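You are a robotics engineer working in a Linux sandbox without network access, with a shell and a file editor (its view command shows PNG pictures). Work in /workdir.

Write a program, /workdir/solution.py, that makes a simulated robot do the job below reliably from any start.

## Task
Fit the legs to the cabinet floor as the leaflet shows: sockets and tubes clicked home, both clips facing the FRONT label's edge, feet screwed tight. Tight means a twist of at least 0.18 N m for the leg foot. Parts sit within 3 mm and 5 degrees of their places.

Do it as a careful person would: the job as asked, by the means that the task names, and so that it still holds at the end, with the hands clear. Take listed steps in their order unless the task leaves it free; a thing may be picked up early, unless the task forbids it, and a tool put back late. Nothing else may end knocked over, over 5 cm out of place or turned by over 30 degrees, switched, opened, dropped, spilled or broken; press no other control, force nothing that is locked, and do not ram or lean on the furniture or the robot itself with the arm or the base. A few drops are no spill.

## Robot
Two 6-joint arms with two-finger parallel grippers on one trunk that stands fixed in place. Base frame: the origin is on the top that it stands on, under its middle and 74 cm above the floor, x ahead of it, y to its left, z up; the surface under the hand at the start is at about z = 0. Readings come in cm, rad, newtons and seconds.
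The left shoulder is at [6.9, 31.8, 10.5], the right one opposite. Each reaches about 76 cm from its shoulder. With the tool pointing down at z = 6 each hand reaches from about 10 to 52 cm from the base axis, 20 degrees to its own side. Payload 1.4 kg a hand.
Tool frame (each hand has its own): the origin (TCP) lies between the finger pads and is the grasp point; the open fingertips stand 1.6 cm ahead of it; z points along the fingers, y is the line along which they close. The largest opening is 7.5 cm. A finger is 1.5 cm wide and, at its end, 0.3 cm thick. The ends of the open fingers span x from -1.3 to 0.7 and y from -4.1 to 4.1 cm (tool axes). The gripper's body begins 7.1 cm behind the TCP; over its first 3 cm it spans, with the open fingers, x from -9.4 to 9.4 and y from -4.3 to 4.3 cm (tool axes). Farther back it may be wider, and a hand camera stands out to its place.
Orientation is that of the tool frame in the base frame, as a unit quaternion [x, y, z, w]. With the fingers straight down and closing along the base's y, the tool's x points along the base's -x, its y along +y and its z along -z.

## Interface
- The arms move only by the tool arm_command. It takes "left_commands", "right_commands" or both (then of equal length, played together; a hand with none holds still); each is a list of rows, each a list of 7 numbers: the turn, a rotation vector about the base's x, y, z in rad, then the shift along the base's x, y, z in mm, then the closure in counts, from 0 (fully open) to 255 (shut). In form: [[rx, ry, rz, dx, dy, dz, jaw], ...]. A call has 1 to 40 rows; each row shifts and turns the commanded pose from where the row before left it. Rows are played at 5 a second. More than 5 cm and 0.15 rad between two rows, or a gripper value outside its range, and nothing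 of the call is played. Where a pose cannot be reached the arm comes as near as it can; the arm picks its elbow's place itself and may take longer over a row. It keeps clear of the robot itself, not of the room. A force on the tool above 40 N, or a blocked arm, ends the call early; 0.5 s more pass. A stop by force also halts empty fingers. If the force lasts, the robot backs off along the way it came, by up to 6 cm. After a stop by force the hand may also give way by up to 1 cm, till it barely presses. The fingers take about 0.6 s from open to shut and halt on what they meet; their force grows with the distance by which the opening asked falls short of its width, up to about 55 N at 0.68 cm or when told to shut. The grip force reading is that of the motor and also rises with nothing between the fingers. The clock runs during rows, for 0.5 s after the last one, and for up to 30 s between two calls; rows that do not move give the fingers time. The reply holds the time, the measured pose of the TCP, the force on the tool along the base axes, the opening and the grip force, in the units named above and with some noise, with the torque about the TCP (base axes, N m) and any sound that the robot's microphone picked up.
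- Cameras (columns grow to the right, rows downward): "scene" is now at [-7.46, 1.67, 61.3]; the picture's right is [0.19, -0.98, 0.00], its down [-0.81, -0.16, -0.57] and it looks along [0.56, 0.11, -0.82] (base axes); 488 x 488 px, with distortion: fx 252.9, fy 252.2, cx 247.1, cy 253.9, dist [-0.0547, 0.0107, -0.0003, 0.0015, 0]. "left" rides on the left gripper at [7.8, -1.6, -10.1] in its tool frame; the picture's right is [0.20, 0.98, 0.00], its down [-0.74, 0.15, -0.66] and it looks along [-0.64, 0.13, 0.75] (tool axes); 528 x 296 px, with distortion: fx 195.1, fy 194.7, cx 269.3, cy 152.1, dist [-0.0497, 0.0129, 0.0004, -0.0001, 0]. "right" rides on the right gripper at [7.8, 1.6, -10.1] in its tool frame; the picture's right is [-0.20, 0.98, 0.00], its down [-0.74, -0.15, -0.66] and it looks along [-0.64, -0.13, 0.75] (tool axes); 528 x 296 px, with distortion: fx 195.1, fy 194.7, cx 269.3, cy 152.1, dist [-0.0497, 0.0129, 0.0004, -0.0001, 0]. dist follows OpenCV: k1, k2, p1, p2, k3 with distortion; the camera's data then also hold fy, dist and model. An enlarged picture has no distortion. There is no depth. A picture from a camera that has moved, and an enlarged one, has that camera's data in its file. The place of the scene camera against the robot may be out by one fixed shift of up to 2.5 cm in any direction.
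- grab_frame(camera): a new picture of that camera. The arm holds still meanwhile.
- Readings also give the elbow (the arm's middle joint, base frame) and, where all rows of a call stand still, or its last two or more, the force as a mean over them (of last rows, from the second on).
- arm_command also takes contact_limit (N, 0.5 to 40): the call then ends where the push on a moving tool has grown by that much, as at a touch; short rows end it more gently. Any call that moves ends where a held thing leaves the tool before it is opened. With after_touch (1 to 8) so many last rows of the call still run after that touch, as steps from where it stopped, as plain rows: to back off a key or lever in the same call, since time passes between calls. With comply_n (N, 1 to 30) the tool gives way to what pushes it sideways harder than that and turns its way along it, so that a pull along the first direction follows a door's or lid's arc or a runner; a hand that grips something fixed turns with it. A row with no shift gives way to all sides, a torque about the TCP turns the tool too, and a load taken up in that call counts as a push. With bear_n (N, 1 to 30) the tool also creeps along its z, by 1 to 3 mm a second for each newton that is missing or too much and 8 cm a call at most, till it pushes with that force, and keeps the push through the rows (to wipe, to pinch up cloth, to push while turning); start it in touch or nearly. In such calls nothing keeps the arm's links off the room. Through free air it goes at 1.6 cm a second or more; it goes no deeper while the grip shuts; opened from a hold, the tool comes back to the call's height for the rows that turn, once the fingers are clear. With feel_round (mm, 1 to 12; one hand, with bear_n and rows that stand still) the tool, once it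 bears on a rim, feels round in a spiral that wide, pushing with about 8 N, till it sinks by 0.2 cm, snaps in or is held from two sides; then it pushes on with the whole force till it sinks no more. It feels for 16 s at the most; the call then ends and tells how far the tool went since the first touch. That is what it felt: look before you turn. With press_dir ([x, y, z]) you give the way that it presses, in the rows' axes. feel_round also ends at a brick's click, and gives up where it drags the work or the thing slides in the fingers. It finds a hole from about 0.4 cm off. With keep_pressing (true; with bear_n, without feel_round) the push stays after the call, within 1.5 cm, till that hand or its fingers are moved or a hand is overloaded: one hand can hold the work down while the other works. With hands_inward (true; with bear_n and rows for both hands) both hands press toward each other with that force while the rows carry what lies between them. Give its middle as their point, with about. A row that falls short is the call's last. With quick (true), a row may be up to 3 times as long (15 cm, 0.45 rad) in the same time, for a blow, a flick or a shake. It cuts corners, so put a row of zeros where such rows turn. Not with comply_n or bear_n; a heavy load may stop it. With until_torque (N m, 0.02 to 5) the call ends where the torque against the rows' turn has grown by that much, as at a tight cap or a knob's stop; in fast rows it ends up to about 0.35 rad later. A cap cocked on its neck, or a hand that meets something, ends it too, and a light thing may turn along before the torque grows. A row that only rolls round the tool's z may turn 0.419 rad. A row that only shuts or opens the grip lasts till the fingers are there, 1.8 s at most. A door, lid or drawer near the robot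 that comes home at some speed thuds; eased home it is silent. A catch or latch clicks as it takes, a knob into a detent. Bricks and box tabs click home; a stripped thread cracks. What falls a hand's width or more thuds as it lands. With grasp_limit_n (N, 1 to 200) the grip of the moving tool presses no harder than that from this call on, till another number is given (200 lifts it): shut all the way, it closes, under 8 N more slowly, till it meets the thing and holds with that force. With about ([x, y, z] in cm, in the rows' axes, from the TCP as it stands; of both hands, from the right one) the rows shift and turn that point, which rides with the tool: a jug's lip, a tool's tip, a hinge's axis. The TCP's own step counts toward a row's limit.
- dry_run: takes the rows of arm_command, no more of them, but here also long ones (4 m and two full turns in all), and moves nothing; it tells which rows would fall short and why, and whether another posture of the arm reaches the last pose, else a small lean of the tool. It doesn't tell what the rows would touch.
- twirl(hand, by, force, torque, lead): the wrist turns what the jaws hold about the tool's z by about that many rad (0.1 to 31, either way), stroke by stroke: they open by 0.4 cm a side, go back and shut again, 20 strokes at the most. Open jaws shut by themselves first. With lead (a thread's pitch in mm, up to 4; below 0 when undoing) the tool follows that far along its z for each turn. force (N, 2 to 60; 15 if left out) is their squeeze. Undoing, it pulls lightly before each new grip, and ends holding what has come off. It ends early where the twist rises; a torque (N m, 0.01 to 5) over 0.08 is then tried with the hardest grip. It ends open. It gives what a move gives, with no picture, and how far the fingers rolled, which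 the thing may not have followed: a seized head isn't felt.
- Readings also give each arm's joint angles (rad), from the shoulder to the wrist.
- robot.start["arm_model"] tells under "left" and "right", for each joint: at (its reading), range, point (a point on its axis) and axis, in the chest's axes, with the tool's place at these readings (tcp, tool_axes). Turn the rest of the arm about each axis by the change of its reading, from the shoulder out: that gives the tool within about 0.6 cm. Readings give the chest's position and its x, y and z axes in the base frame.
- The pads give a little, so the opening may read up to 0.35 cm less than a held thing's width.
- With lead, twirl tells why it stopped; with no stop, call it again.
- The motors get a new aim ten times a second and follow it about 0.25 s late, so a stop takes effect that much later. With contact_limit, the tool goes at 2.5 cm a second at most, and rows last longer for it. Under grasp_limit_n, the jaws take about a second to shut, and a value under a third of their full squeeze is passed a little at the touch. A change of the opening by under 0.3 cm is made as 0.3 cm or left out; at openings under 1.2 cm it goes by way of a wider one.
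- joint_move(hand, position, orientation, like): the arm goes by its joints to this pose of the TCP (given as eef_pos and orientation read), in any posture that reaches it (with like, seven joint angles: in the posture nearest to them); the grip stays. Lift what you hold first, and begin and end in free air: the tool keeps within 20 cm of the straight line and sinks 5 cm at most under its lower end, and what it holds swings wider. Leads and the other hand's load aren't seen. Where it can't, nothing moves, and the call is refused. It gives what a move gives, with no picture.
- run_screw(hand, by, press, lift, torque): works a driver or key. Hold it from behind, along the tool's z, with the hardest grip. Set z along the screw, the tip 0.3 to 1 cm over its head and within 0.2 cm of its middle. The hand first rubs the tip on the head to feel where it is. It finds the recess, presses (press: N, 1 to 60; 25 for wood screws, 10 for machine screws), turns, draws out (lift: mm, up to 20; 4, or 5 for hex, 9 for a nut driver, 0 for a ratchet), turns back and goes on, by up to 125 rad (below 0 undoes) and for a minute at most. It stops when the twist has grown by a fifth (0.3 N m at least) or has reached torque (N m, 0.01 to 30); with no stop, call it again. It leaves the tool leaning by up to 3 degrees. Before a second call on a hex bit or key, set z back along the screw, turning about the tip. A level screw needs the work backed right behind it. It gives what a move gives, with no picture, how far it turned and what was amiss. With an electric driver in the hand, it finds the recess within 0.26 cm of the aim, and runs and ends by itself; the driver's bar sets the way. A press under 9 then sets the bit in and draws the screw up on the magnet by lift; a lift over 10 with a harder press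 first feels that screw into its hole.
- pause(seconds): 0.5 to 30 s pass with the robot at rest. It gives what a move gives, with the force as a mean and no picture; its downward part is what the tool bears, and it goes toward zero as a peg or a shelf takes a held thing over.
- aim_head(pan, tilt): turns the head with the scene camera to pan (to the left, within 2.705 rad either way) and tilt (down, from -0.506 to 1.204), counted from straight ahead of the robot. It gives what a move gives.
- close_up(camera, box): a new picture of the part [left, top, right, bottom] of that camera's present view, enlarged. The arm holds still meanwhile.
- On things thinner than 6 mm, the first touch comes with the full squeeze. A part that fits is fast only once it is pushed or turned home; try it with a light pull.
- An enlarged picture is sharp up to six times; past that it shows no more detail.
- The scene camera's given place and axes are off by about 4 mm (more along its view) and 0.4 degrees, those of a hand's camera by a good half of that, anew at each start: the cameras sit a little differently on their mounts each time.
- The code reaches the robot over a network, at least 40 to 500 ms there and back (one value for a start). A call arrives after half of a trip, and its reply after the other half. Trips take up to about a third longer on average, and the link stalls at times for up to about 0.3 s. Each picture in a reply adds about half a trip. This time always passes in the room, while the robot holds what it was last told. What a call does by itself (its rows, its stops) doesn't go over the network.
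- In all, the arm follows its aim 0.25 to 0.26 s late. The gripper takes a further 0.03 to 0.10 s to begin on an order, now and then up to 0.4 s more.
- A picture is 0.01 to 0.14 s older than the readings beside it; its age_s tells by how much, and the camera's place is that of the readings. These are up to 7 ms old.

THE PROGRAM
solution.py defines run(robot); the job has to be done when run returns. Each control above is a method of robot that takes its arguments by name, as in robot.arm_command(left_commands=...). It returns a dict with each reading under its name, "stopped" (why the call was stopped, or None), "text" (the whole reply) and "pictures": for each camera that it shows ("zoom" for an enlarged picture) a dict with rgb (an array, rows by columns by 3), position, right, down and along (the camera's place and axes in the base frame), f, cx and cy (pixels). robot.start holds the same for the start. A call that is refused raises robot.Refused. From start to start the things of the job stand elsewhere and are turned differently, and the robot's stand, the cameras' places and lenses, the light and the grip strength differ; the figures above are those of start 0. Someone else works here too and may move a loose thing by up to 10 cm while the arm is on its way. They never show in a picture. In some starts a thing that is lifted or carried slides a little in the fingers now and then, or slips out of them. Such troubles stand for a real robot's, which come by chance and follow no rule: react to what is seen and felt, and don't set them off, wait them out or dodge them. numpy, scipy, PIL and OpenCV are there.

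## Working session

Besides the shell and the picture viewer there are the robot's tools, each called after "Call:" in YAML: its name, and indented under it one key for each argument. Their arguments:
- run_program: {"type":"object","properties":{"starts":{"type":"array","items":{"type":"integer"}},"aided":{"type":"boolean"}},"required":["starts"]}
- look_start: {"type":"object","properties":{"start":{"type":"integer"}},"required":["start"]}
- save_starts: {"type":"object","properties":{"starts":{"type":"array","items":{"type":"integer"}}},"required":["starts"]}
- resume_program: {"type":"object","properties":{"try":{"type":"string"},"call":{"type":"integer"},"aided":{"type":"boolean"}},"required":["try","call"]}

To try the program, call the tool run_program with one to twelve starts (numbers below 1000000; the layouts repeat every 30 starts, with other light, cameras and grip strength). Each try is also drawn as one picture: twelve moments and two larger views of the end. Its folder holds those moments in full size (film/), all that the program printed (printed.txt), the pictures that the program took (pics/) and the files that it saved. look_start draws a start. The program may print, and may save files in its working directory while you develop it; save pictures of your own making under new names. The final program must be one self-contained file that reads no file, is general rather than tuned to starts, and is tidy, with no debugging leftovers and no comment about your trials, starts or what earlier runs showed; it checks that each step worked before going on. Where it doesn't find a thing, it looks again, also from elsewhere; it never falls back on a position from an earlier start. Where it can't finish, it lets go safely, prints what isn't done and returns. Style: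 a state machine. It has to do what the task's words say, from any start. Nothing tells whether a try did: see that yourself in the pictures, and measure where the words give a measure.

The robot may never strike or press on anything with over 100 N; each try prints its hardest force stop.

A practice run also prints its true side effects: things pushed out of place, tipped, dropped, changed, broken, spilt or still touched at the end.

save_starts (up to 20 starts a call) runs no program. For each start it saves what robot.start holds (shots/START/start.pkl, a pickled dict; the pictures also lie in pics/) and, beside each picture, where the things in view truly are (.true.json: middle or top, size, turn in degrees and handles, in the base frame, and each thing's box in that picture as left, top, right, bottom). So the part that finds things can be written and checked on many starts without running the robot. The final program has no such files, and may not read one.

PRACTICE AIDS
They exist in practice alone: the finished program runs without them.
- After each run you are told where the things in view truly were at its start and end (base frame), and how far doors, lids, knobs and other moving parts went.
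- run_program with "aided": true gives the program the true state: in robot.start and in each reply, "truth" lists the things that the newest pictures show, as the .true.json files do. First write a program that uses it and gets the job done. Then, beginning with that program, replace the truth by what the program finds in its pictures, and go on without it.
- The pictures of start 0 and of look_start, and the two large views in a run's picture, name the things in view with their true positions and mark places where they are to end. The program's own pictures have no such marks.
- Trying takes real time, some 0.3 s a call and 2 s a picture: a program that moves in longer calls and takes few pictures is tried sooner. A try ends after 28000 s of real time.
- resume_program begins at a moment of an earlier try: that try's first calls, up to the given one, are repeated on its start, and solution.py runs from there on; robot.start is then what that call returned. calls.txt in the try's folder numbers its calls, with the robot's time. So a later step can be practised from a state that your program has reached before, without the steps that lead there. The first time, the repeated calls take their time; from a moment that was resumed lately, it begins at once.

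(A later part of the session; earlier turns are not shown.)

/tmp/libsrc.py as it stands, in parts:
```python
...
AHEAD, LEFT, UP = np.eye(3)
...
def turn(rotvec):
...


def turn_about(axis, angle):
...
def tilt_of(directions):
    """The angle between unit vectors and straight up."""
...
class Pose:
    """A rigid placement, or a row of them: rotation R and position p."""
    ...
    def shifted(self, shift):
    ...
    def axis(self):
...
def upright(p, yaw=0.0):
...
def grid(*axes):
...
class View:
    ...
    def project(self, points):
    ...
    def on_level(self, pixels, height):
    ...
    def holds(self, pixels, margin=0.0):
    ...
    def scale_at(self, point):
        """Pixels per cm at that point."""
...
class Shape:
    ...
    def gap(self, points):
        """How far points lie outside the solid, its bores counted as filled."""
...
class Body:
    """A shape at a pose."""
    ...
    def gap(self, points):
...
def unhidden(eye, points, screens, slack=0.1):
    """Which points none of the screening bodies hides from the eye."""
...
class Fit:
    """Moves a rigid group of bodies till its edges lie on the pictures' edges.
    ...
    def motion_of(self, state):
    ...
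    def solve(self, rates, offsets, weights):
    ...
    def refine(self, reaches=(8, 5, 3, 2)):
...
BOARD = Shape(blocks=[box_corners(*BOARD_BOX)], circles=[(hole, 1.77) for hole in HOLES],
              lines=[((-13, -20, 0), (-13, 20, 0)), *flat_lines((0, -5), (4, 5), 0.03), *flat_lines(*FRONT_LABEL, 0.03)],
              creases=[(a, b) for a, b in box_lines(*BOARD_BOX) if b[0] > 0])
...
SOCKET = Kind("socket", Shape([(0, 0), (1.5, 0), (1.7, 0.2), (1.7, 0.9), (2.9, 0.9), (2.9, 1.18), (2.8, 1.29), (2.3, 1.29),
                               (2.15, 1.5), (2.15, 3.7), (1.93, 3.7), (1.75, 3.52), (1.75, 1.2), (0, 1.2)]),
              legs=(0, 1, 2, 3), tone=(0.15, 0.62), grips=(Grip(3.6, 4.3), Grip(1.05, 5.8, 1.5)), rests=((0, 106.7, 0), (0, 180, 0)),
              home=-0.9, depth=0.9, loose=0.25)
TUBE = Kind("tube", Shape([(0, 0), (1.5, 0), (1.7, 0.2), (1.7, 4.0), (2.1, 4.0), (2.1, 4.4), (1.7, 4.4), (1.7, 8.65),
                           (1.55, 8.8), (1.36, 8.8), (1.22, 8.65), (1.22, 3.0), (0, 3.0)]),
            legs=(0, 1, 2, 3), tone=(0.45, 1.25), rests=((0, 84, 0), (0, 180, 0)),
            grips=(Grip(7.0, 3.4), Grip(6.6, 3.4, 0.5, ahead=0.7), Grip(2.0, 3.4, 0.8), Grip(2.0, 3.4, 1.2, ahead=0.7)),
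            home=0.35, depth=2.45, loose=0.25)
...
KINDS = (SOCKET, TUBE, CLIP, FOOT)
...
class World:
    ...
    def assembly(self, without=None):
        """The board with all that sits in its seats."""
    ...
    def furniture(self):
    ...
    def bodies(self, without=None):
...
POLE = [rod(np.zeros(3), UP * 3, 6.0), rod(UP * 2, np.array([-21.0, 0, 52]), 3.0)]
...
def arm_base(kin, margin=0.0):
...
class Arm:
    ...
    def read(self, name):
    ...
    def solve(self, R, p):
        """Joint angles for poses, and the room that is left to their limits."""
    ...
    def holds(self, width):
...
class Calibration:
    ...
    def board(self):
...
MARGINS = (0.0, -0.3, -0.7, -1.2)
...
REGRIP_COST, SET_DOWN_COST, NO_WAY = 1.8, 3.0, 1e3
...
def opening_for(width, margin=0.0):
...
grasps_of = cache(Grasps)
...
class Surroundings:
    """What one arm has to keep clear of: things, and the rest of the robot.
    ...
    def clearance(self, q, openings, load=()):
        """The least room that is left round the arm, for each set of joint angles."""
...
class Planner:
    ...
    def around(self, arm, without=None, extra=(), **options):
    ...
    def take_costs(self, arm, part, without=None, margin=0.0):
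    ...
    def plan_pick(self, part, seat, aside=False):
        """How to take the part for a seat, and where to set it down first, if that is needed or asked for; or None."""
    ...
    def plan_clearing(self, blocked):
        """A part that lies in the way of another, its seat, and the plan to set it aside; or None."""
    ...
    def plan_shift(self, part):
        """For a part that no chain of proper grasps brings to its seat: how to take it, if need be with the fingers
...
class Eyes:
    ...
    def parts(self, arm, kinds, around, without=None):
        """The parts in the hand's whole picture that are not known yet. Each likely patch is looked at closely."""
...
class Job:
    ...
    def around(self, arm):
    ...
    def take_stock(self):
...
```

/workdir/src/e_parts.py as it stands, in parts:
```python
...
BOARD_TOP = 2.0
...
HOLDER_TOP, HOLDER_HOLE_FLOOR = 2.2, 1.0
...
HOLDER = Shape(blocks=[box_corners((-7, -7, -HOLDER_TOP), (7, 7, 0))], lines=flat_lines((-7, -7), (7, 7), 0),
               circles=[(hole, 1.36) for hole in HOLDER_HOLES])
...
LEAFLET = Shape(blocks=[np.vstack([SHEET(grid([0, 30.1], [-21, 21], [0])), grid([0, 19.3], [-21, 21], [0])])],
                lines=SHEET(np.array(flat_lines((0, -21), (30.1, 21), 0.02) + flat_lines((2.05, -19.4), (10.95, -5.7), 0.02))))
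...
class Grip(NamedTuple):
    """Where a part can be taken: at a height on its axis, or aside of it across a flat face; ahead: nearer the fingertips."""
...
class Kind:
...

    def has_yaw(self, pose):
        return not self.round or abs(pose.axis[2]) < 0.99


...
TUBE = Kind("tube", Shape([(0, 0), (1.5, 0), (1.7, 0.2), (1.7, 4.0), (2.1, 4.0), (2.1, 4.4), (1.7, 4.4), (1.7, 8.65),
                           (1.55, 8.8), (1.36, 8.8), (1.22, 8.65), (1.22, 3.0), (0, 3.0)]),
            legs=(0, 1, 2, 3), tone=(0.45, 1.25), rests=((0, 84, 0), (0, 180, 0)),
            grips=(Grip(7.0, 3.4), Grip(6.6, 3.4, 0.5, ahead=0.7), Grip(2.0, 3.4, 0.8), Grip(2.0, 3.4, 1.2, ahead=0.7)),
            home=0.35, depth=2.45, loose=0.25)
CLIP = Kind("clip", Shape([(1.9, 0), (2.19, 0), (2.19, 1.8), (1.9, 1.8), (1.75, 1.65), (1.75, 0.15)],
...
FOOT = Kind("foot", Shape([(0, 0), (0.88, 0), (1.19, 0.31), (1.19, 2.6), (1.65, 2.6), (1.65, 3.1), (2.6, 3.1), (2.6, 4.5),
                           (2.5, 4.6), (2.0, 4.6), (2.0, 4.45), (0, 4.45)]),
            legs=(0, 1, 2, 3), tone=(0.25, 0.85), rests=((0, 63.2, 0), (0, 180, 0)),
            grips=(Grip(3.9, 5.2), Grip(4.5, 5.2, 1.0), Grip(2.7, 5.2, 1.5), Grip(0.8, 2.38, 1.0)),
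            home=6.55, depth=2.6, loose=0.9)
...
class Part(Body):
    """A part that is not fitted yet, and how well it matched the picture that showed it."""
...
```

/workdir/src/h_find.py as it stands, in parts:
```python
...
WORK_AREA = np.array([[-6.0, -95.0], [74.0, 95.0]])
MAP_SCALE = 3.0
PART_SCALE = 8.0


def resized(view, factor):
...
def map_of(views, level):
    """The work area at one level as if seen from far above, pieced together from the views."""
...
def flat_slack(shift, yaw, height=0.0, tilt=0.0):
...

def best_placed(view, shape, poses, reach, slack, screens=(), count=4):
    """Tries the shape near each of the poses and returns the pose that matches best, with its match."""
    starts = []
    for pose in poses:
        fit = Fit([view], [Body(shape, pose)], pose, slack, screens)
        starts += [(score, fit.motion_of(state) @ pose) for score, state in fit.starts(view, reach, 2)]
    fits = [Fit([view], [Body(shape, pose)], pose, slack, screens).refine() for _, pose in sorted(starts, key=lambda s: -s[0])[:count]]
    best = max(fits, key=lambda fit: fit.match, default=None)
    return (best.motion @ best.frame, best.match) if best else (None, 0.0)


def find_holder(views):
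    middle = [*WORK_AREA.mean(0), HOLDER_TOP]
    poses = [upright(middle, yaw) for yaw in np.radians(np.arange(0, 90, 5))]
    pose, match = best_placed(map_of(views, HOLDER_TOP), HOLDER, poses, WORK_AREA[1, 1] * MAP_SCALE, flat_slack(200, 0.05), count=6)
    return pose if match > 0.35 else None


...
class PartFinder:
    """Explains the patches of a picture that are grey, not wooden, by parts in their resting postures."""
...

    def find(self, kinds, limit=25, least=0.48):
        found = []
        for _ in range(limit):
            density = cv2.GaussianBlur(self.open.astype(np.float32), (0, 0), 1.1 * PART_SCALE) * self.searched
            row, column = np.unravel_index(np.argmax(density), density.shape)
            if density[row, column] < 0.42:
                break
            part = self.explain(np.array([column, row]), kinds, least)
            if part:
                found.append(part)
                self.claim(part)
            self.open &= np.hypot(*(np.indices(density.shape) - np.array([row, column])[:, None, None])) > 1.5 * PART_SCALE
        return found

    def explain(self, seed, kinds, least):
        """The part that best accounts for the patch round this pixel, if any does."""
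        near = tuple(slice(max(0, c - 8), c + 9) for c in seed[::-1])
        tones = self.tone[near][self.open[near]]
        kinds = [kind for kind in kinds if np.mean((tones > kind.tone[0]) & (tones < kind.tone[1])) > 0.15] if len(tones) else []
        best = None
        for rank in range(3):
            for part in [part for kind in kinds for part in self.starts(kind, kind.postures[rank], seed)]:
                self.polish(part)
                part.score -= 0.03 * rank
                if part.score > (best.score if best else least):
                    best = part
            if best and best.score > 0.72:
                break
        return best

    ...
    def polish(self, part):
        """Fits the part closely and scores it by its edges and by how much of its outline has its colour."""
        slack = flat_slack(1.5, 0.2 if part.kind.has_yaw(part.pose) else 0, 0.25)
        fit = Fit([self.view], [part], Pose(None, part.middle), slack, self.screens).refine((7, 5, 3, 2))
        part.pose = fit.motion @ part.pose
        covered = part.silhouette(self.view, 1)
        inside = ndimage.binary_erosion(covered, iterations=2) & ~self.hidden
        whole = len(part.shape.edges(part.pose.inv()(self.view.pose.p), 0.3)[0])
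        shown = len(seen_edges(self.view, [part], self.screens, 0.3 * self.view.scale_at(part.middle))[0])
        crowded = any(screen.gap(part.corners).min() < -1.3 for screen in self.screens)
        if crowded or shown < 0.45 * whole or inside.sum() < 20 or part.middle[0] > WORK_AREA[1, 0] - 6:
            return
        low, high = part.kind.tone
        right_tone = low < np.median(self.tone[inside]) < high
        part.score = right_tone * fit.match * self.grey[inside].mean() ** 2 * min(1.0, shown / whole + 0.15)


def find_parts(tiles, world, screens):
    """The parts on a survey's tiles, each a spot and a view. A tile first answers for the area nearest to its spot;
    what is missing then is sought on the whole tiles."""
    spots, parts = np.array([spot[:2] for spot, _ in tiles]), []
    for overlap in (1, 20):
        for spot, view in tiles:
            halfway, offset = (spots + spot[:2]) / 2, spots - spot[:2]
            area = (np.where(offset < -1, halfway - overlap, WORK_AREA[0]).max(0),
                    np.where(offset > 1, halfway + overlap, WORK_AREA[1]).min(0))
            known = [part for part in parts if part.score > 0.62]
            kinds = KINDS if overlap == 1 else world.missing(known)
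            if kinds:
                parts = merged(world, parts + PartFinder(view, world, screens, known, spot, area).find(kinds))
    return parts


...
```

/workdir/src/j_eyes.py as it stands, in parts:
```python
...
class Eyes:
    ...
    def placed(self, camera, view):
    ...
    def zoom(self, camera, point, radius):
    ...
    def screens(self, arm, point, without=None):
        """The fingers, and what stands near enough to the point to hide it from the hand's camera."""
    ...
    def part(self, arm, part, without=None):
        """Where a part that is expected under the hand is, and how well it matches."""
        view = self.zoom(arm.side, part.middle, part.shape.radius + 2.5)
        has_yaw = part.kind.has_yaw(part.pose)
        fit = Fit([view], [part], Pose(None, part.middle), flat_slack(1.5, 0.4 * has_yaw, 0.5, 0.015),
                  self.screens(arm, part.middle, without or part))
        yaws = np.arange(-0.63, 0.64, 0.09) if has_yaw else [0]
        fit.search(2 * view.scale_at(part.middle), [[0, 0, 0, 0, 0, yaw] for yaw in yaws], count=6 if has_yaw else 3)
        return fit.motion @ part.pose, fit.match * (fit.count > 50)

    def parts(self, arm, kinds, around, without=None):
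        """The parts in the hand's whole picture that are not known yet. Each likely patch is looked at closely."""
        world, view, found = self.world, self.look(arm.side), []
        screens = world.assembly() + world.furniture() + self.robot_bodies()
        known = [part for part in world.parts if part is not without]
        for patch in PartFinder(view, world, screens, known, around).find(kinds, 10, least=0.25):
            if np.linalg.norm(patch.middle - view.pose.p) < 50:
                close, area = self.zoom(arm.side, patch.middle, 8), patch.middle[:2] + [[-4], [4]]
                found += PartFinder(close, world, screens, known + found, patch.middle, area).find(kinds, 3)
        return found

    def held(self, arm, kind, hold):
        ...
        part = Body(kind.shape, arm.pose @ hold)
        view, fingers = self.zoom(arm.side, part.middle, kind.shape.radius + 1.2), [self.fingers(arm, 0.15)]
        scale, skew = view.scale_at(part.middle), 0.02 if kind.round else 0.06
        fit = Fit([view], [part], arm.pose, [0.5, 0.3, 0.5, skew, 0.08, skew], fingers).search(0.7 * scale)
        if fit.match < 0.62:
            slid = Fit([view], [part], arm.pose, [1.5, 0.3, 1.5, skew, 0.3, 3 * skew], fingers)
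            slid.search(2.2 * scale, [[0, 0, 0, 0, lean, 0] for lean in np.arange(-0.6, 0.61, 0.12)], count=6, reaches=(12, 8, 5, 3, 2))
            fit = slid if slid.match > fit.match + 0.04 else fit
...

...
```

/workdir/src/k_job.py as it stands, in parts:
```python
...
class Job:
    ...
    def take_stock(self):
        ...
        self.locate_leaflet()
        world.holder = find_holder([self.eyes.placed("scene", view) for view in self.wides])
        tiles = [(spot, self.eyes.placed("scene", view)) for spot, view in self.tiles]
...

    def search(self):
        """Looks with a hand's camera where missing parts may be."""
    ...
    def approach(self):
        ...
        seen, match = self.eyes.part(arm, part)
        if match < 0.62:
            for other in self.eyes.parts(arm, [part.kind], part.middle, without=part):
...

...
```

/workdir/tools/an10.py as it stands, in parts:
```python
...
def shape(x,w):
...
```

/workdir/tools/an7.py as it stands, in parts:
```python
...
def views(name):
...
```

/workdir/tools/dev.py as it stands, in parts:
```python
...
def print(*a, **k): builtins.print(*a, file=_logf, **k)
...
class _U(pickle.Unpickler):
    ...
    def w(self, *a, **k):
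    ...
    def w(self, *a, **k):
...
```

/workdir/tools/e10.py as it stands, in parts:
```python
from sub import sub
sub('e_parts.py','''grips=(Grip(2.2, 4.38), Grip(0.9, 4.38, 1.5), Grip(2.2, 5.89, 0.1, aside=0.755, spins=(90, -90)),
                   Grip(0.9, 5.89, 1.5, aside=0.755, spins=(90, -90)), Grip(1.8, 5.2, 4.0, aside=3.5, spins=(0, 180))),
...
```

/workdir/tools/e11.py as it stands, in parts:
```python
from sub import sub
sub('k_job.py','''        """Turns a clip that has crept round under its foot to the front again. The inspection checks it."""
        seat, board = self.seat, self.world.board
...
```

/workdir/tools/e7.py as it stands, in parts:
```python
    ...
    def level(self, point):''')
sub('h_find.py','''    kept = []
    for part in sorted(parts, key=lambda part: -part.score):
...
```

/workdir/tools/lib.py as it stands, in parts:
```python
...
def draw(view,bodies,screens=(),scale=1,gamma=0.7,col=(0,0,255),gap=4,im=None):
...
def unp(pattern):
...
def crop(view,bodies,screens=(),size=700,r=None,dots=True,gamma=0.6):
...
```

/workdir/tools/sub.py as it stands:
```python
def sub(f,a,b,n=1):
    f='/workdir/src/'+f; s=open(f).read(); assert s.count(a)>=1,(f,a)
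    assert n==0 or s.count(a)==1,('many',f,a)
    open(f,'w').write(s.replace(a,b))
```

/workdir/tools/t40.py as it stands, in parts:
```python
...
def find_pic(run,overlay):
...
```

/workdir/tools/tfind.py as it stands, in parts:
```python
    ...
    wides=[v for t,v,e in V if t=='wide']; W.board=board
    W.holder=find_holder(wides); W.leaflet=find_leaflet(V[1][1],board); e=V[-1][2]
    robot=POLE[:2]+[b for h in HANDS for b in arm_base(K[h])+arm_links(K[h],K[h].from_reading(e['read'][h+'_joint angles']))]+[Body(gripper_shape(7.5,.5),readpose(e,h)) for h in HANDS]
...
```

View /tmp/a.png

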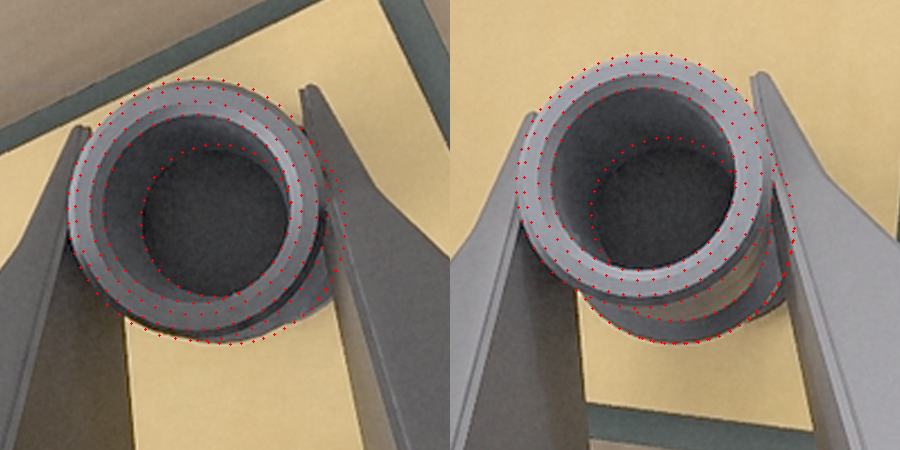

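```bash
cd /workdir && cat > tools/e12.py <<'E'
from sub import sub
sub('e_parts.py','(1.22, 8.65), (1.22, 3.0), (0, 3.0)]','(1.22, 8.65), (1.22, 5.5), (0, 5.5)]')
sub('j_eyes.py','0.02 if kind.round else 0.06','0.03 if kind.round else 0.06')
sub('j_eyes.py','''        if fit.match < 0.62:
            slid =''','''        if fit.match < 0.75:
            slid =''')
sub('j_eyes.py','np.arange(-0.6, 0.61, 0.12)], count=6','np.arange(-0.6, 0.61, 0.075)], count=8')
sub('e_parts.py','''    def has_yaw(self, pose):''','''    def likeness(self, tones):
        """How well brightnesses suit the kind. A face that is turned to the light, or from it, may leave the usual range."""
        low, high = self.tone
        return np.interp(tones, [0.6 * low, 0.7 * low, low, high, 1.4 * high, 1.6 * high], [0, 0.8, 1, 1, 0.8, 0])

    def has_yaw(self, pose):''')
sub('h_find.py','''np.mean((tones > kind.tone[0]) & (tones < kind.tone[1])) > 0.15]''','''kind.likeness(tones).mean() > 0.15]''')
sub('h_find.py','''        low, high = part.kind.tone
        right_tone = low < np.median(self.tone[inside]) < high
        part.score = right_tone * fit.match * self.grey[inside].mean() ** 2 * min(1.0, shown / whole + 0.15)
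''','''        colour = part.kind.likeness(np.median(self.tone[inside])) * self.grey[inside].mean() ** 2
        part.score = colour * fit.match * min(1.0, shown / whole + 0.15)
''')
sub('h_find.py','''def best_placed(view, shape, poses, reach, slack, screens=(), count=4):
    """Tries the shape near each of the poses and returns the pose that matches best, with its match."""
    starts = []
    for pose in poses:
        fit = Fit([view], [Body(shape, pose)], pose, slack, screens)
        starts += [(score, fit.motion_of(state) @ pose) for score, state in fit.starts(view, reach, 2)]
    fits = [Fit([view], [Body(shape, pose)], pose, slack, screens).refine() for _, pose in sorted(starts, key=lambda s: -s[0])[:count]]
    best = max(fits, key=lambda fit: fit.match, default=None)
    return (best.motion @ best.frame, best.match) if best else (None, 0.0)


def find_holder(views):
    middle = [*WORK_AREA.mean(0), HOLDER_TOP]
    poses = [upright(middle, yaw) for yaw in np.radians(np.arange(0, 90, 5))]
    pose, match = best_placed(map_of(views, HOLDER_TOP), HOLDER, poses, WORK_AREA[1, 1] * MAP_SCALE, flat_slack(200, 0.05), count=6)
    return pose if match > 0.35 else None
''','''def best_placed(view, shape, poses, reach, slack, screens=(), count=4, allowed=lambda pose: True):
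    """Tries the shape near each of the poses and returns the allowed pose that matches best, with its match."""
    starts = []
    for pose in poses:
        fit = Fit([view], [Body(shape, pose)], pose, slack, screens)
        starts += [(score, fit.motion_of(state) @ pose) for score, state in fit.starts(view, reach, 2)]
    starts = [pose for _, pose in sorted(starts, key=lambda start: -start[0]) if allowed(pose)]
    fits = [Fit([view], [Body(shape, pose)], pose, slack, screens).refine() for pose in starts[:count]]
    ends = [(fit.motion @ fit.frame, fit.match) for fit in fits if fit.count > 50]
    return max((end for end in ends if allowed(end[0])), key=lambda end: end[1], default=(None, 0.0))


def find_holder(views, world):
    """The block with four holes, which is not to be mistaken for a drawing on the leaflet."""
    def in_the_open(pose):
        return unhidden(views[0].pose.p, pose.p[None], [Body(LEAFLET, world.leaflet)])[0]

    poses = [upright([*WORK_AREA.mean(0), HOLDER_TOP], yaw) for yaw in np.radians(np.arange(0, 90, 5))]
    pose, match = best_placed(map_of(views, HOLDER_TOP), HOLDER, poses, WORK_AREA[1, 1] * MAP_SCALE, flat_slack(200, 0.05),
                              count=6, allowed=in_the_open)
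    return pose if match > 0.35 else world.holder


def find_propped(view, part, screens):
    """The pose and the match of a part that may lean on something, or lie on top of it, near where it was seen."""
    def lowest(pose):
        return pose(part.shape.corners)[:, 2].min()

    ticks, poses = np.arange(-0.75, 0.76, 0.15), []
    leans = grid(ticks, ticks, [0] if part.kind.round else ticks)
    for R in part.pose.R @ turn(leans[np.linalg.norm(leans, axis=1) < (0.76 if part.kind.round else 0.5)]):
        for flip, level in grid([0, np.pi] if part.kind.round and part.kind.has_yaw(part.pose) else [0], [0, BOARD_TOP]):
            pose = Pose(turn_about(UP, flip) @ R) @ Pose(None, -part.shape.middle)
            poses.append(pose.shifted(view.on_level(view.project(part.middle), level - lowest(pose))))
    return best_placed(view, part.shape, poses, 2.5 * view.scale_at(part.middle), [1, 1, 1, 0.15, 0.15, 0.15], screens,
                       count=10, allowed=lambda pose: -1.2 < lowest(pose) < BOARD_TOP + 1.5)
''')
sub('k_job.py','''find_holder([self.eyes.placed("scene", view) for view in self.wides])''','''find_holder([self.eyes.placed("scene", view) for view in self.wides], world)''')
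sub('j_eyes.py','''        view = self.zoom(arm.side, part.middle, part.shape.radius + 2.5)
        has_yaw = part.kind.has_yaw(part.pose)
        fit = Fit([view], [part], Pose(None, part.middle), flat_slack(1.5, 0.4 * has_yaw, 0.5, 0.015),
                  self.screens(arm, part.middle, without or part))
        yaws = np.arange(-0.63, 0.64, 0.09) if has_yaw else [0]
        fit.search(2 * view.scale_at(part.middle), [[0, 0, 0, 0, 0, yaw] for yaw in yaws], count=6 if has_yaw else 3)
        return fit.motion @ part.pose, fit.match * (fit.count > 50)
''','''        view, screens = self.zoom(arm.side, part.middle, part.shape.radius + 2.5), self.screens(arm, part.middle, without or part)
        has_yaw = part.kind.has_yaw(part.pose)
        fit = Fit([view], [part], Pose(None, part.middle), flat_slack(1.5, 0.4 * has_yaw, 0.5, 0.015), screens)
        yaws = np.arange(-0.63, 0.64, 0.09) if has_yaw else [0]
        fit.search(2 * view.scale_at(part.middle), [[0, 0, 0, 0, 0, yaw] for yaw in yaws], count=6 if has_yaw else 3)
        match = fit.match * (fit.count > 50)
        if match < GOOD_MATCH:
            pose, propped_match = find_propped(view, part, screens)
            if propped_match > max(GOOD_MATCH, match + 0.1):
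                return pose, propped_match
        return fit.motion @ part.pose, match
''')
sub('j_eyes.py','''                found += PartFinder(close, world, screens, known + found, patch.middle, area).find(kinds, 3)
''','''                for part in PartFinder(close, world, screens, known + found, patch.middle, area).find(kinds, 3, least=0.25):
                    if part.score < LEAST_SCORE:
                        part.pose, match = self.part(arm, part, without)
                        part.score = LEAST_SCORE * (match > GOOD_MATCH)
                    found += [part] * bool(part.score)
''')
sub('h_find.py','def find(self, kinds, limit=25, least=0.48):','def find(self, kinds, limit=25, least=LEAST_SCORE):')
sub('h_find.py','''PART_SCALE = 8.0
''','''PART_SCALE = 8.0
LEAST_SCORE, GOOD_MATCH = 0.48, 0.62
''')
sub('h_find.py','part.score > 0.62]','part.score > GOOD_MATCH]')
sub('k_job.py','if match < 0.62:','if match < GOOD_MATCH:')
E
cd tools && python3 e12.py && cat > t41.py <<'E'
from t40 import *
ims=[]
for run,ov,st in (('047_start70','f054_part','s0411'),('047_start99','f044_part','s0332'),('047_start44','f074_part','s0516'),('047_start44','f075_part','s0516')):
    v=find_pic(run,ov); name,job=unp('%s/%s.pkl'%(run,st)); arm=job.arm; job.eyes.placed(arm.side,v); part=job.part
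    if ov=='f075_part': part=Part(FOOT,upright(v.on_level([260,180],2)*[1,1,0],1)@FOOT.postures[1])
    scr=job.eyes.screens(arm,part.middle,part); t0=time.time()
    pose,m=find_propped(v,part,scr); print(run,round(m,2),pose and (pose(part.shape.middle),np.degrees(tilt_of(pose.axis))),part.middle,time.time()-t0)
    if pose: ims.append(draw(v,[Body(part.shape,pose)],scr)[:,100:428])
cv2.imwrite('/tmp/a.png',np.hstack(ims))
E
python3 t41.py
```

```text
047_start70 0.85 (array([ 33.232, -39.485,   3.518]), np.float64(63.55536882327303)) [ 34.117 -40.083   2.137] 2.847583532333374
047_start99 0.73 (array([ 36.232, -50.422,   3.994]), np.float64(90.57686486825757)) [ 37.865 -52.047   2.139] 2.8993594646453857
047_start44 0.5 (array([ 45.741, -61.576,   4.359]), np.float64(41.460226716760054)) [ 48.043 -61.993   2.279] 1.5468077659606934
047_start44 0.32 (array([  38.89 , -105.591,    4.411]), np.float64(64.81995100803782)) [  39.388 -104.983    1.96 ] 2.7376761436462402
```

View /tmp/a.png

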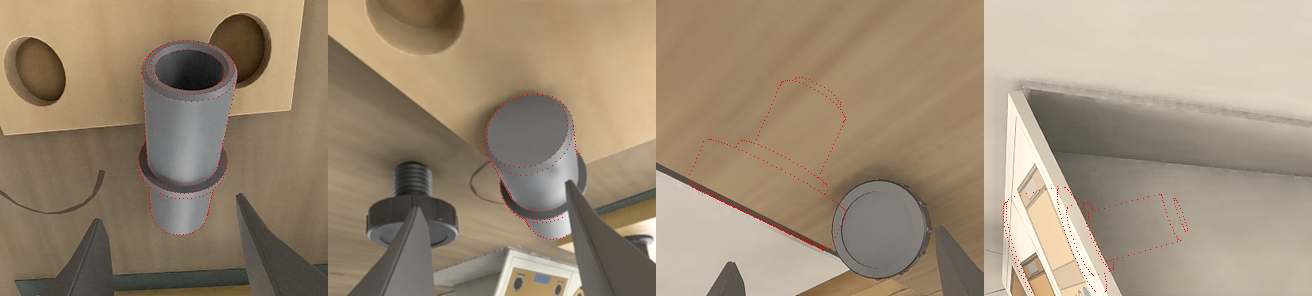

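```bash
cd /workdir/tools && sed -i 's/W.holder=find_holder(wides); W.leaflet=find_leaflet(V\[1\]\[1\],board)/W.leaflet=find_leaflet(V[1][1],board); W.holder=find_holder(wides,W)/' tfind.py && cat > t42.py <<'E'
from lib import *
import re
for a in sys.argv[1:]:
  for f in sorted(glob.glob('/workdir/runs/%s*/stock*.pkl'%a))[:400]:
    run=f.split('/')[-2]; n=int(f[-8:-4])
    if run=='047_start44' and n>600 or run=='047_start70' and n>450: continue
    name,job=unp(f[14:]); L=open('/workdir/runs/%s/log.txt'%run).read().split('\n')
    i=next(i for i,l in enumerate(L) if re.match(r'\[%d\] t=\d+ TAKE_STOCK'%n,l)); old=eval(L[i+2].split(' cpu')[0]); oh=L[i+1].split('holder')[1]
    t0=time.time(); job.take_stock(); w=job.world
    new=[(p.kind.name,*p.middle[:2].round(1).tolist(),round(math.degrees(tilt_of(p.pose.axis))),round(float(p.score),2)) for p in w.parts]
    same=lambda a,b:a[0]==b[0] and math.hypot(a[1]-b[1],a[2]-b[2])<1 and a[3]==b[3]
    print(run,n,'%.0fs'%(time.time()-t0),'holder',oh,w.holder and w.holder.p[:2].round(1),'gone',[a for a in old if not any(same(a,b) for b in new)],'new',[a for a in new if not any(same(a,b) for b in old)],flush=True)
E
(python3 t42.py 047_start3 047_start42 047_start43 047_start44 047_start45 > /tmp/o1.txt 2>&1 &  python3 t42.py 047_start48 047_start49 047_start6 047_start7 047_start9 > /tmp/o2.txt 2>&1; wait) ; cat /tmp/o1.txt /tmp/o2.txt | cut -c1-220
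```

```text
Still running in the background as job /tmp/bash_jobs.1000/f7b4f1c25169 (pid 12464).
```

```bash
cat /tmp/o1.txt /tmp/o2.txt | cut -c1-220 | grep -v "gone \[\] new \[\]"; cat /tmp/o1.txt /tmp/o2.txt | awk '{print $3}' | tr '\n' ' '; cat /tmp/o1.txt /tmp/o2.txt | sed 's/.*holder//; s/gone.*//' | tr -d '[]' | awk '{if ((($1-$4)^2+($2-$5)^2)>1) print}'
```

```text
047_start44 544 21s holder  [ 34.75 -48.55   2.2 ] [ 34.8 -48.6] gone [] new [('foot', 55.2, -63.9, 63, 0.64)]
047_start99 326 35s holder  [ 59.28 -27.62   2.2 ] [ 31.4 -54.2] gone [('tube', 37.9, -52.0, 84, 0.63)] new [('tube', 36.9, -51.5, 84, 0.61)]
047_start99 357 29s holder  [ 59.29 -27.67   2.2 ] [ 31.4 -54.2] gone [('foot', 26.8, -58.7, 0, 0.61)] new [('foot', 26.2, -57.9, 0, 0.64)]
047_start99 424 31s holder  [ 59.28 -27.58   2.2 ] [ 31.5 -54.2] gone [('tube', 37.8, -52.1, 84, 0.63)] new [('tube', 36.8, -51.2, 84, 0.6)]
047_start99 455 32s holder  [ 59.27 -27.68   2.2 ] [ 31.5 -54.2] gone [('foot', 26.6, -58.9, 0, 0.61)] new [('foot', 26.3, -57.9, 0, 0.64), ('tube', 35.8, -50.3, 84, 0.52)]
047_start99 520 30s holder  [ 59.26 -27.73   2.2 ] [ 31.5 -54.2] gone [('tube', 37.9, -52.0, 84, 0.64), ('foot', 26.8, -58.7, 0, 0.62)] new [('foot', 26.2, -57.9, 0, 0.65), ('tube', 36.7, -51.1, 84, 0.59)]
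30s 25s 26s 38s 51s 37s 41s 17s 16s 14s 14s 14s 38s 22s 24s 29s 26s 26s 21s 41s 32s 30s 46s 42s 46s 52s 35s 43s 44s 37s 39s 25s 26s 28s 30s 29s 26s 22s 21s 21s 20s 34s 30s 28s 30s 24s 22s 21s 26s 35s 29s 31s 32s 30s    59.28 -27.62   2.2   31.4 -54.2 
   59.29 -27.67   2.2   31.4 -54.2 
   59.28 -27.58   2.2   31.5 -54.2 
   59.27 -27.68   2.2   31.5 -54.2 
   59.26 -27.73   2.2   31.5 -54.2 
```

```bash
cd /workdir && grep -n "^\[" runs/047_start48/log.txt | sed -n '/\[39[0-9]\]/,/\[56[0-9]\]/p' | cut -c1-150 | head -40; grep -A1 "^\[421\].*RECOVER" runs/047_start48/log.txt | grep -o "('tube[^)]*)" | tr '\n' ' '; cd tools; cat > t43.py <<'E'
from lib import *
name,job=unp('047_start48/s0421.pkl'); print(name)
w=job.world; p=job.part; print(p.middle,p.pose.axis,w.board.p,w.leaflet.p,w.leaflet.yaw)
for m in MARGINS:
    print(m,[(job.planner.take_costs(a,p,margin=m)<NO_WAY).sum() for a in job.arms.values()])
f=sorted(glob.glob('/workdir/runs/047_start48/pics/*zoom.json'),key=lambda f:int(f.split('/')[-1].split('_')[0]))
name,j2=unp('047_start48/stock0421.pkl'); ims=[]
for s,v in j2.tiles:
    j2.eyes.placed('scene',v)
    if v.holds(v.project(p.middle),30): ims.append(crop(v,[p]+w.furniture()+w.assembly(),size=450,r=130))
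cv2.imwrite('/tmp/a.png',np.hstack(ims[:2]))
E
ls ../runs/047_start48 | grep stock; python3 t43.py
```

```text
208:[399] t=619 CARRY 
209:[400] t=622 ALIGN 
214:[408] t=628 INSERT true off [ 1. -2. 34.] thought [-1.3 -0.3 33. ] yaw -43.0
217:[417] t=638 PRESS 
221:[421] t=644 SHIFT 
223:[421] t=644 RECOVER 
225:[423] t=648 SURVEY 
226:[449] t=668 TAKE_STOCK 
229:[449] t=668 SEARCH 
232:[453] t=695 SEARCH 
235:[455] t=700 SEARCH 
238:[457] t=708 SEARCH 
241:[459] t=716 SEARCH 
244:[461] t=721 SEARCH 
247:[463] t=727 SEARCH 
250:[465] t=733 SEARCH 
253:[467] t=741 SEARCH 
256:[472] t=753 SEARCH 
259:[475] t=765 SEARCH 
262:[477] t=772 SEARCH 
265:[479] t=778 SEARCH 
268:[482] t=789 SEARCH 
272:[484] t=795 RECOVER 
274:[486] t=799 SURVEY 
275:[512] t=821 TAKE_STOCK 
278:[512] t=821 SHIFT 
280:[512] t=821 RECOVER 
282:[512] t=821 SURVEY 
283:[531] t=855 TAKE_STOCK 
286:[531] t=855 SEARCH 
289:[535] t=885 SEARCH 
292:[537] t=889 SEARCH 
295:[539] t=899 SEARCH 
298:[541] t=906 SEARCH 
301:[543] t=912 SEARCH 
304:[545] t=918 SEARCH 
307:[547] t=924 SEARCH 
310:[549] t=929 SEARCH 
313:[551] t=938 SEARCH 
316:[554] t=946 SEARCH 
('tube', 40.1, -33.7, 10.2, 0) ('tube', 40.0, -4.5, 6.8, 0) ('tube', 47.2, -29.5, 2.1, 84) ('tube', 24.5, -4.5, 6.8, 0) stock0061.pkl
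stock0241.pkl
stock0279.pkl
stock0341.pkl
stock0449.pkl
stock0512.pkl
stock0531.pkl
stock0594.pkl
stock0635.pkl
recover
[ 46.645 -29.213   2.125] [-0.114  0.988  0.105] [ 30.915 -18.664   2.   ] [ 48.696 -17.746   0.   ] -0.022561924945586148
0.0 [np.int64(0), np.int64(0)]
-0.3 [np.int64(0), np.int64(0)]
-0.7 [np.int64(0), np.int64(0)]
-1.2 [np.int64(0), np.int64(0)]Traceback (most recent call last):
  File "/workdir/tools/t43.py", line 7, in <module>
    name,j2=unp('047_start48/stock0421.pkl'); ims=[]
            ~~~^^^^^^^^^^^^^^^^^^^^^^^^^^^^^
  File "/workdir/tools/lib.py", line 28, in unp
    return _U(open(sorted(glob.glob('/workdir/runs/'+pattern))[0],'rb')).load()
                   ~~~~~~~~~~~~~~~~~~~~~~~~~~~~~~~~~~~~~~~~~~~^^^
IndexError: list index out of range
```

View /tmp/a.png

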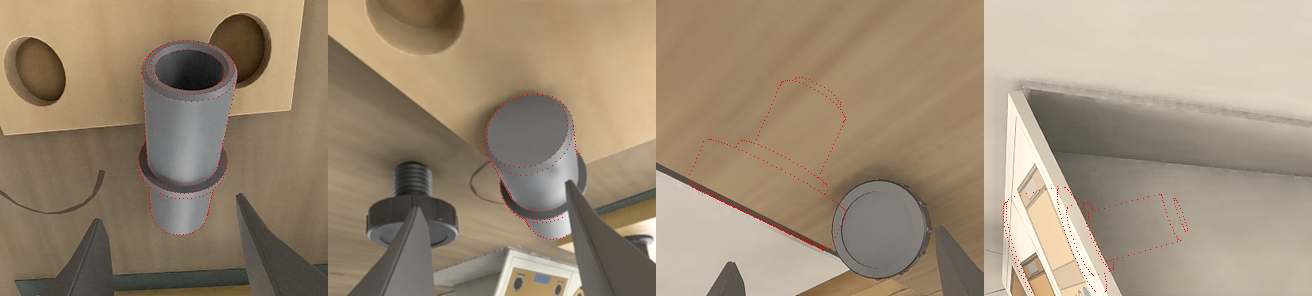

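```bash
cd /workdir && sed -n '/^\[594\] t=[0-9]* TAKE/,/^\[7[0-9][0-9]\]/p' runs/047_start48/log.txt | grep -v "SEARCH\|board \[\|settle\|truth" | cut -c1-170 | head -50; cd tools; sed -i 's/stock0421/stock0512/' t43.py; python3 t43.py >/dev/null
```

```text
[594] t=1000 TAKE_STOCK 
      [('clip', 48.9, 8.9, 0, 0.84), ('clip', 44.2, 24.1, 0, 0.81), ('foot', 53.7, -53.7, 0, 0.66), ('foot', 26.9, -71.8, 0, 0.65), ('foot', 55.6, -65.0, 0, 0.64), ('foot
[594] t=1000 SHIFT 
     part m0.79 n216 [ 9.4  4.3 -0.9 -0.5 -0.   1.9] (1) f058
     exert (0.0,) [-0.5 -0.2  0.6  0.1  0.1  0.1] F[-0.2, -1.8, -0.7] M[0.02, -0.02, -0.02] w3.33
[612] t=1053 SURVEY 
[635] t=1072 TAKE_STOCK 
      [('clip', 48.9, 8.9, 0, 0.83), ('clip', 44.3, 24.1, 0, 0.81), ('tube', 25.5, 17.1, 84, 0.71), ('foot', 53.7, -53.7, 0, 0.67), ('foot', 21.2, -58.4, 0, 0.65), ('foot
[635] t=1072 PICK left the front right tube at [25.5 17.1  2.1] tilt 84 grasp 44 w3.4 tool 40 stand [18. 12.  0.]
     part m0.73 n274 [-10.1   1.2  -1.3  -0.1   0.   -1.1] (1) f059
     grip F[5.4, 1.0, -0.1] M[0.11, 0.05, 0.0] w3.21
[645] t=1112 CARRY 
[646] t=1118 SET_DOWN 
     held m0.71 n219 [ 0.   0.5 -0.6  0.4  0.   0.4] (1) f060
     site m0.79 n323 [-8.2  0.9  1.2  0.2  0.2 -0.2] (1) f061 o0.97/70
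     exert (0.0,) [ 0.3  0.5  0.5 -0.1 -0.1  0.1] F[-1.6, -0.5, 1.5] M[0.06, -0.02, 0.0] w3.21
[657] t=1129 PICK right the front right tube at [18.  12.   4.4] tilt 0 grasp 10 w3.4 tool 10 stand None
     part m0.75 n299 [-7.4 -0.7  1.1  0.6  0.3  0. ] (1) f062
     grip F[1.1, 8.3, 0.9] M[-0.03, 0.01, -0.06] w3.26
[667] t=1147 CARRY 
[668] t=1152 ALIGN 
     held m0.78 n279 [ 0.3  2.8 -1.8  1.3 -0.1 -0.2] (1) f063
     site m0.81 n805 [ 8.3 -3.3 -1.  -0.8  0.6 -0.1] (1) f064 o0.95/200
     held m0.79 n277 [ 0.1  0.  -0.  -0.   0.   0. ] (1) f065
     site m0.82 n829 [ 8.  -2.  -1.1 -0.7  0.6 -0. ] (1) f066 o0.95/203
[676] t=1157 INSERT true off [ 1. -1. 32.] thought [ 1.2 -0.1 35.2] yaw 72.0
     enter True [ 0.7  1.  13.6  0.2  0.4  0.2] F[-0.3, -1.2, 2.7] M[-0.01, 0.05, 0.07] w3.26
     bear (2.0,) [-0.5 -0.9  0.7 -0.1  0.2 -0.1] F[4.1, 0.7, 3.4] M[0.06, 0.03, -0.04] w3.26
[682] t=1163 PRESS 
     exert (20,) [-1.3 -0.2  0.4 -0.   0.4 -0.1] F[0.5, 0.0, 21.3] M[-0.06, 0.15, -0.01] w3.26
     exert (28,) [-3.3  0.1 -3.2  0.1  1.2 -0.1] F[-0.4, -0.9, 24.7] M[-0.07, 0.12, -0.01] w3.26
      ~ 685 1166.7 arm_command None heard: snap
     exert (35,) [-3.3  0.4 -4.2  0.1  1.2 -0. ] F[0.3, 0.1, 30.1] M[-0.29, 0.31, -0.01] w3.26
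     exert (0.0,) [-0.5  0.9  0.5  0.  -0.   0.2] F[0.2, 0.0, 0.5] M[-0.29, 0.16, 0.02] w3.26
[688] t=1171 PICK left the front left clip at [44.3 24.1  0.9] tilt 0 grasp 10 w4.4 tool 10 stand None
     part m0.81 n388 [-6.5  1.  -3.2  0.2  0.6 -0.9] (1) f067
     grip F[2.1, 0.1, 5.3] M[-0.13, 0.08, -0.08] w4.27
[696] t=1187 CARRY 
[697] t=1190 ALIGN 
     held m0.76 n472 [ 1.2  0.4 -1.   0.   0.2 -0.9] (1) f068
     site m0.81 n1120 [ 2.  -0.8  3.3 -0.   0.4 -0.5] (1) f069 o0.97/325
     held m0.80 n465 [-0. -0. -0. -0.  0.  0.] (1) f070
     site m0.80 n1096 [ 2.6 -0.2  3.3 -0.2  0.5 -0.2] (1) f071 o0.96/323
[705] t=1196 INSERT true off [-2. -2. 54.] thought [-0.6  0.1 51.3] yaw -90.0
```

View /tmp/a.png

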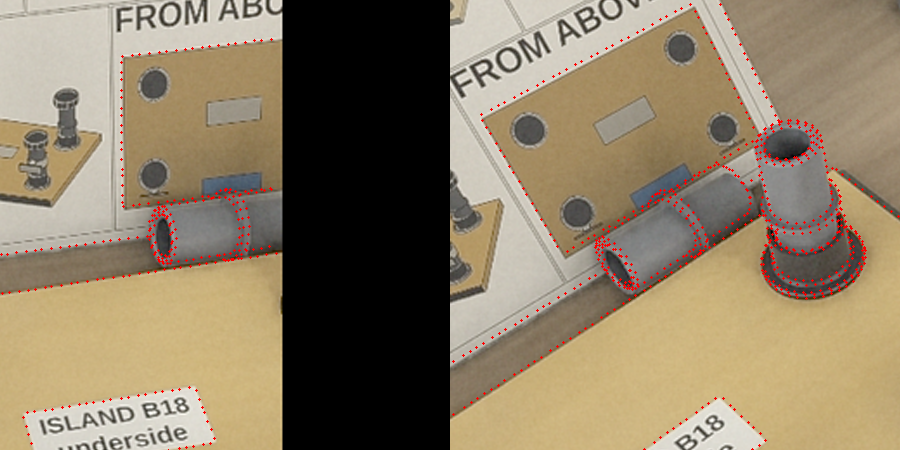

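```bash
cd /workdir/tools && cat > tdrop.py <<'E'
"tdrop.py KIND SEED N: random dropped parts -> planner dead ends"
from lib import *
kind=eval(sys.argv[1]); rng=np.random.default_rng(int(sys.argv[2])); N=int(sys.argv[3])
runs=sorted(glob.glob('/workdir/runs/047*/stock*.pkl')); firsts={}
for f in runs: firsts.setdefault(f.split('/')[-2],f)
jobs=[]
for run in firsts:
    name,job=unp(run+'/s0[01][0-9][0-9].pkl') if 0 else unp(sorted(glob.glob('/workdir/runs/'+run+'/s0[0-9]*.pkl'))[4][14:])
    jobs.append((run,job))
res=[]
for n in range(N):
    run,job=jobs[rng.integers(len(jobs))]; w=job.world; job.all=getattr(job,'all',list(w.parts))
    for a in job.arms.values(): a.mishaps=[]
    k=[i for i,s in enumerate(w.seats) if s.kind is kind]; i=rng.choice(k)
    for j,s in enumerate(w.seats): s.state='fast' if j<i else 'empty'
    seat=w.seats[i]; w.parts=[p for p in job.all if KINDS.index(p.kind)>KINDS.index(kind)]
    others=w.bodies()+POLE+[b for a in job.arms.values() for b in arm_base(a.kin)]
    while True:
        posture=kind.postures[rng.choice(3,p=[.1,.85,.05])]; xy=np.array([rng.uniform(6,52),w.board.p[1]+rng.uniform(-40,40),0]); yaw=rng.uniform(0,6.28)
        gutter=rng.random()<.15
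        if gutter: xy[0]=rng.uniform(w.board.p[0]+13,w.leaflet.p[0]); yaw=rng.choice([1.57,-1.57])+rng.normal()*.1
        xy[2]=w.level(xy); part=Part(kind,upright(xy,yaw)@posture); c=part.corners; low=c[c[:,2]<xy[2]+.15]
        if min(b.gap(c).min() for b in others)>-0.02 and min(b.gap(part.middle[None])[0] for b in others)>1 and all(w.level(x)==xy[2] for x in low): break
    w.parts.append(part); t0=time.time(); pl=job.planner
    r='pick' if pl.plan_pick(part,seat) else 'clear' if pl.plan_clearing(part) else 'shift' if pl.plan_shift(part)[1] else 'DEAD'
    res.append(r)
    if r!='pick': print(r,run,seat,part.middle.round(1),part.pose.axis.round(2),'board',w.board.p[:2].round(),'leaflet',w.leaflet.p[:2].round(),'gutter'*gutter,'%.0fs'%(time.time()-t0),flush=True)
print({r:res.count(r) for r in set(res)})
E
(timeout 550 python3 tdrop.py TUBE 1 60 > /tmp/o1.txt 2>&1 & timeout 550 python3 tdrop.py TUBE 2 60 > /tmp/o2.txt 2>&1; wait); cat /tmp/o1.txt /tmp/o2.txt
```

```text
shift 047_start43 the front right tube [46.6  5.5  2.1] [-0.02 -0.99  0.1 ] board [31. 21.] leaflet [50. 23.] gutter 2s
{'pick': 59, 'shift': 1}
clear 047_start49 the front right tube [ 50.5 -55.    2.1] [ 0.73 -0.67  0.1 ] board [ 31. -18.] leaflet [ 49. -17.]  5s
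clear 047_start37 the back right tube [41.7 -3.5  2.1] [0.08 0.99 0.1 ] board [ 26. -19.] leaflet [ 45. -24.] gutter 10s
clear 047_start37 the front left tube [ 51.3 -49.    2.1] [-0.81  0.57  0.1 ] board [ 26. -19.] leaflet [ 45. -24.]  5s
{'clear': 3, 'pick': 57}
```

```bash
cd /workdir/tools && cat > e13.py <<'E'
from sub import sub
sub('e_parts.py','''grips=(Grip(7.0, 3.4), Grip(6.6, 3.4, 0.5, ahead=0.7), Grip(2.0, 3.4, 0.8), Grip(2.0, 3.4, 1.2, ahead=0.7)),
''','''grips=(Grip(7.0, 3.4), Grip(6.6, 3.4, 0.5, ahead=0.7), Grip(7.4, 3.4, 3.0, ahead=1.25),
                   Grip(2.0, 3.4, 0.8), Grip(2.0, 3.4, 1.2, ahead=0.7), Grip(1.6, 3.4, 3.5, ahead=1.25)),
''')
E
python3 e13.py && cat > t44.py <<'E'
from lib import *
for st in ('s0421','s0512'):
    name,job=unp('047_start48/%s.pkl'%st); w=job.world; p=job.part
    if p not in w.parts: w.parts.append(p)
    for a in job.arms.values(): a.mishaps=[]
    print(st,p.middle,[(m,[int((job.planner.take_costs(a,p,margin=m)<NO_WAY).sum()) for a in job.arms.values()]) for m in MARGINS])
    t0=time.time(); r=job.planner.plan_pick(p,job.seat); print('pick',r and (r[0].tool.p,r[0].opening,r[1] and r[1].p),time.time()-t0)
    r=job.planner.plan_shift(p); print('shift',r[0] and (r[0].tool.p,r[0].opening))
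E
python3 t44.py
```

```text
s0421 [ 46.645 -29.213   2.125] [(0.0, [0, 0]), (-0.3, [0, 0]), (-0.7, [0, 0]), (-1.2, [0, 0])]
pick None 0.46708250045776367
shift None
s0512 [ 46.574 -29.22    2.127] [(0.0, [0, 0]), (-0.3, [0, 0]), (-0.7, [0, 0]), (-1.2, [0, 0])]
pick None 0.46464085578918457
shift None
```

```bash
cd /workdir/tools && cat > t45.py <<'E'
from lib import *
name,job=unp('047_start48/s0421.pkl'); w=job.world; p=job.part; w.parts.append(p)
g=grasps_of(TUBE); arm=job.arms['right']; arm.mishaps=[]; T=p.pose@g.tools
S=job.planner.around(arm,p,[p],margin=-1.2); names={id(BOARD):'board',id(LEAFLET):'leaflet',id(TUBE.shape):'tube',id(SOCKET.shape):'socket'}
ok=np.nonzero((tilt_of(-T.axis)<.95)&(np.abs(T.R[:,2,1])<.3))[0]; out=[]
for k in ok:
    worst=(9,)
    for h in (0,2.5,5):
        q,room=arm.solve(T.R[k:k+1],T.p[k:k+1]+UP*h)
        if room[0]<.03: worst=(-9,'reach'); break
        for b,m in S.margins.items():
            s1=Surroundings(arm,margin=-1.2); s1.margins={b:m}; worst=min(worst,(s1.clearance(q,opening_for(3.4,-1.2))[0].round(2),names.get(id(b.shape),'?'),h))
    out.append((worst,k))
for worst,k in sorted(out,key=lambda o:-o[0][0])[:10]: print(worst,g.tools.p[k].round(1),T.axis[k].round(2),T.R[k][:,0].round(2),T.p[k].round(1))
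E
python3 t45.py
```

```text
(np.float64(-0.01), 'board', 0) [-1.2  0.   7.6] [-0.01  0.1  -0.99] [-0.11  0.99  0.1 ] [ 46.3 -26.1   3.7]
(np.float64(-0.02), 'board', 0) [-1.3  0.   7.5] [ 0.02 -0.16 -0.99] [ 0.11 -0.98  0.16] [ 46.3 -26.3   3.7]
(np.float64(-0.06), 'board', 0) [-1.2  0.   7.8] [ 0.05 -0.4  -0.91] [ 0.1  -0.91  0.41] [ 46.3 -26.    3.7]
(np.float64(-0.07), 'board', 0) [-1.1  0.   8. ] [ 0.06 -0.53 -0.85] [ 0.1  -0.84  0.53] [ 46.3 -25.8   3.6]
(np.float64(-0.07), 'board', 0) [-1.2  0.   7.2] [-0.01  0.1  -0.99] [ 0.11 -0.99 -0.1 ] [ 46.3 -26.6   3.7]
(np.float64(-0.11), 'board', 0) [-1.1  0.   8. ] [ 0.02 -0.16 -0.99] [-0.11  0.98 -0.16] [ 46.3 -25.8   3.6]
(np.float64(-0.25), 'board', 0) [-1.1  0.   6.8] [-0.04  0.36 -0.93] [ 0.11 -0.93 -0.36] [ 46.4 -26.9   3.5]
(np.float64(-0.29), 'board', 0) [-1.   0.   8.2] [ 0.05 -0.4  -0.91] [-0.1   0.91 -0.41] [ 46.2 -25.5   3.5]
(np.float64(-0.29), 'leaflet', 0) [-1.1  0.   2.2] [ 0.02 -0.16 -0.99] [-0.11  0.98 -0.16] [ 46.9 -31.5   3. ]
(np.float64(-0.31), 'leaflet', 0) [-1.2  0.   1.9] [-0.01  0.1  -0.99] [-0.11  0.99  0.1 ] [ 47.  -31.9   3.1]
```

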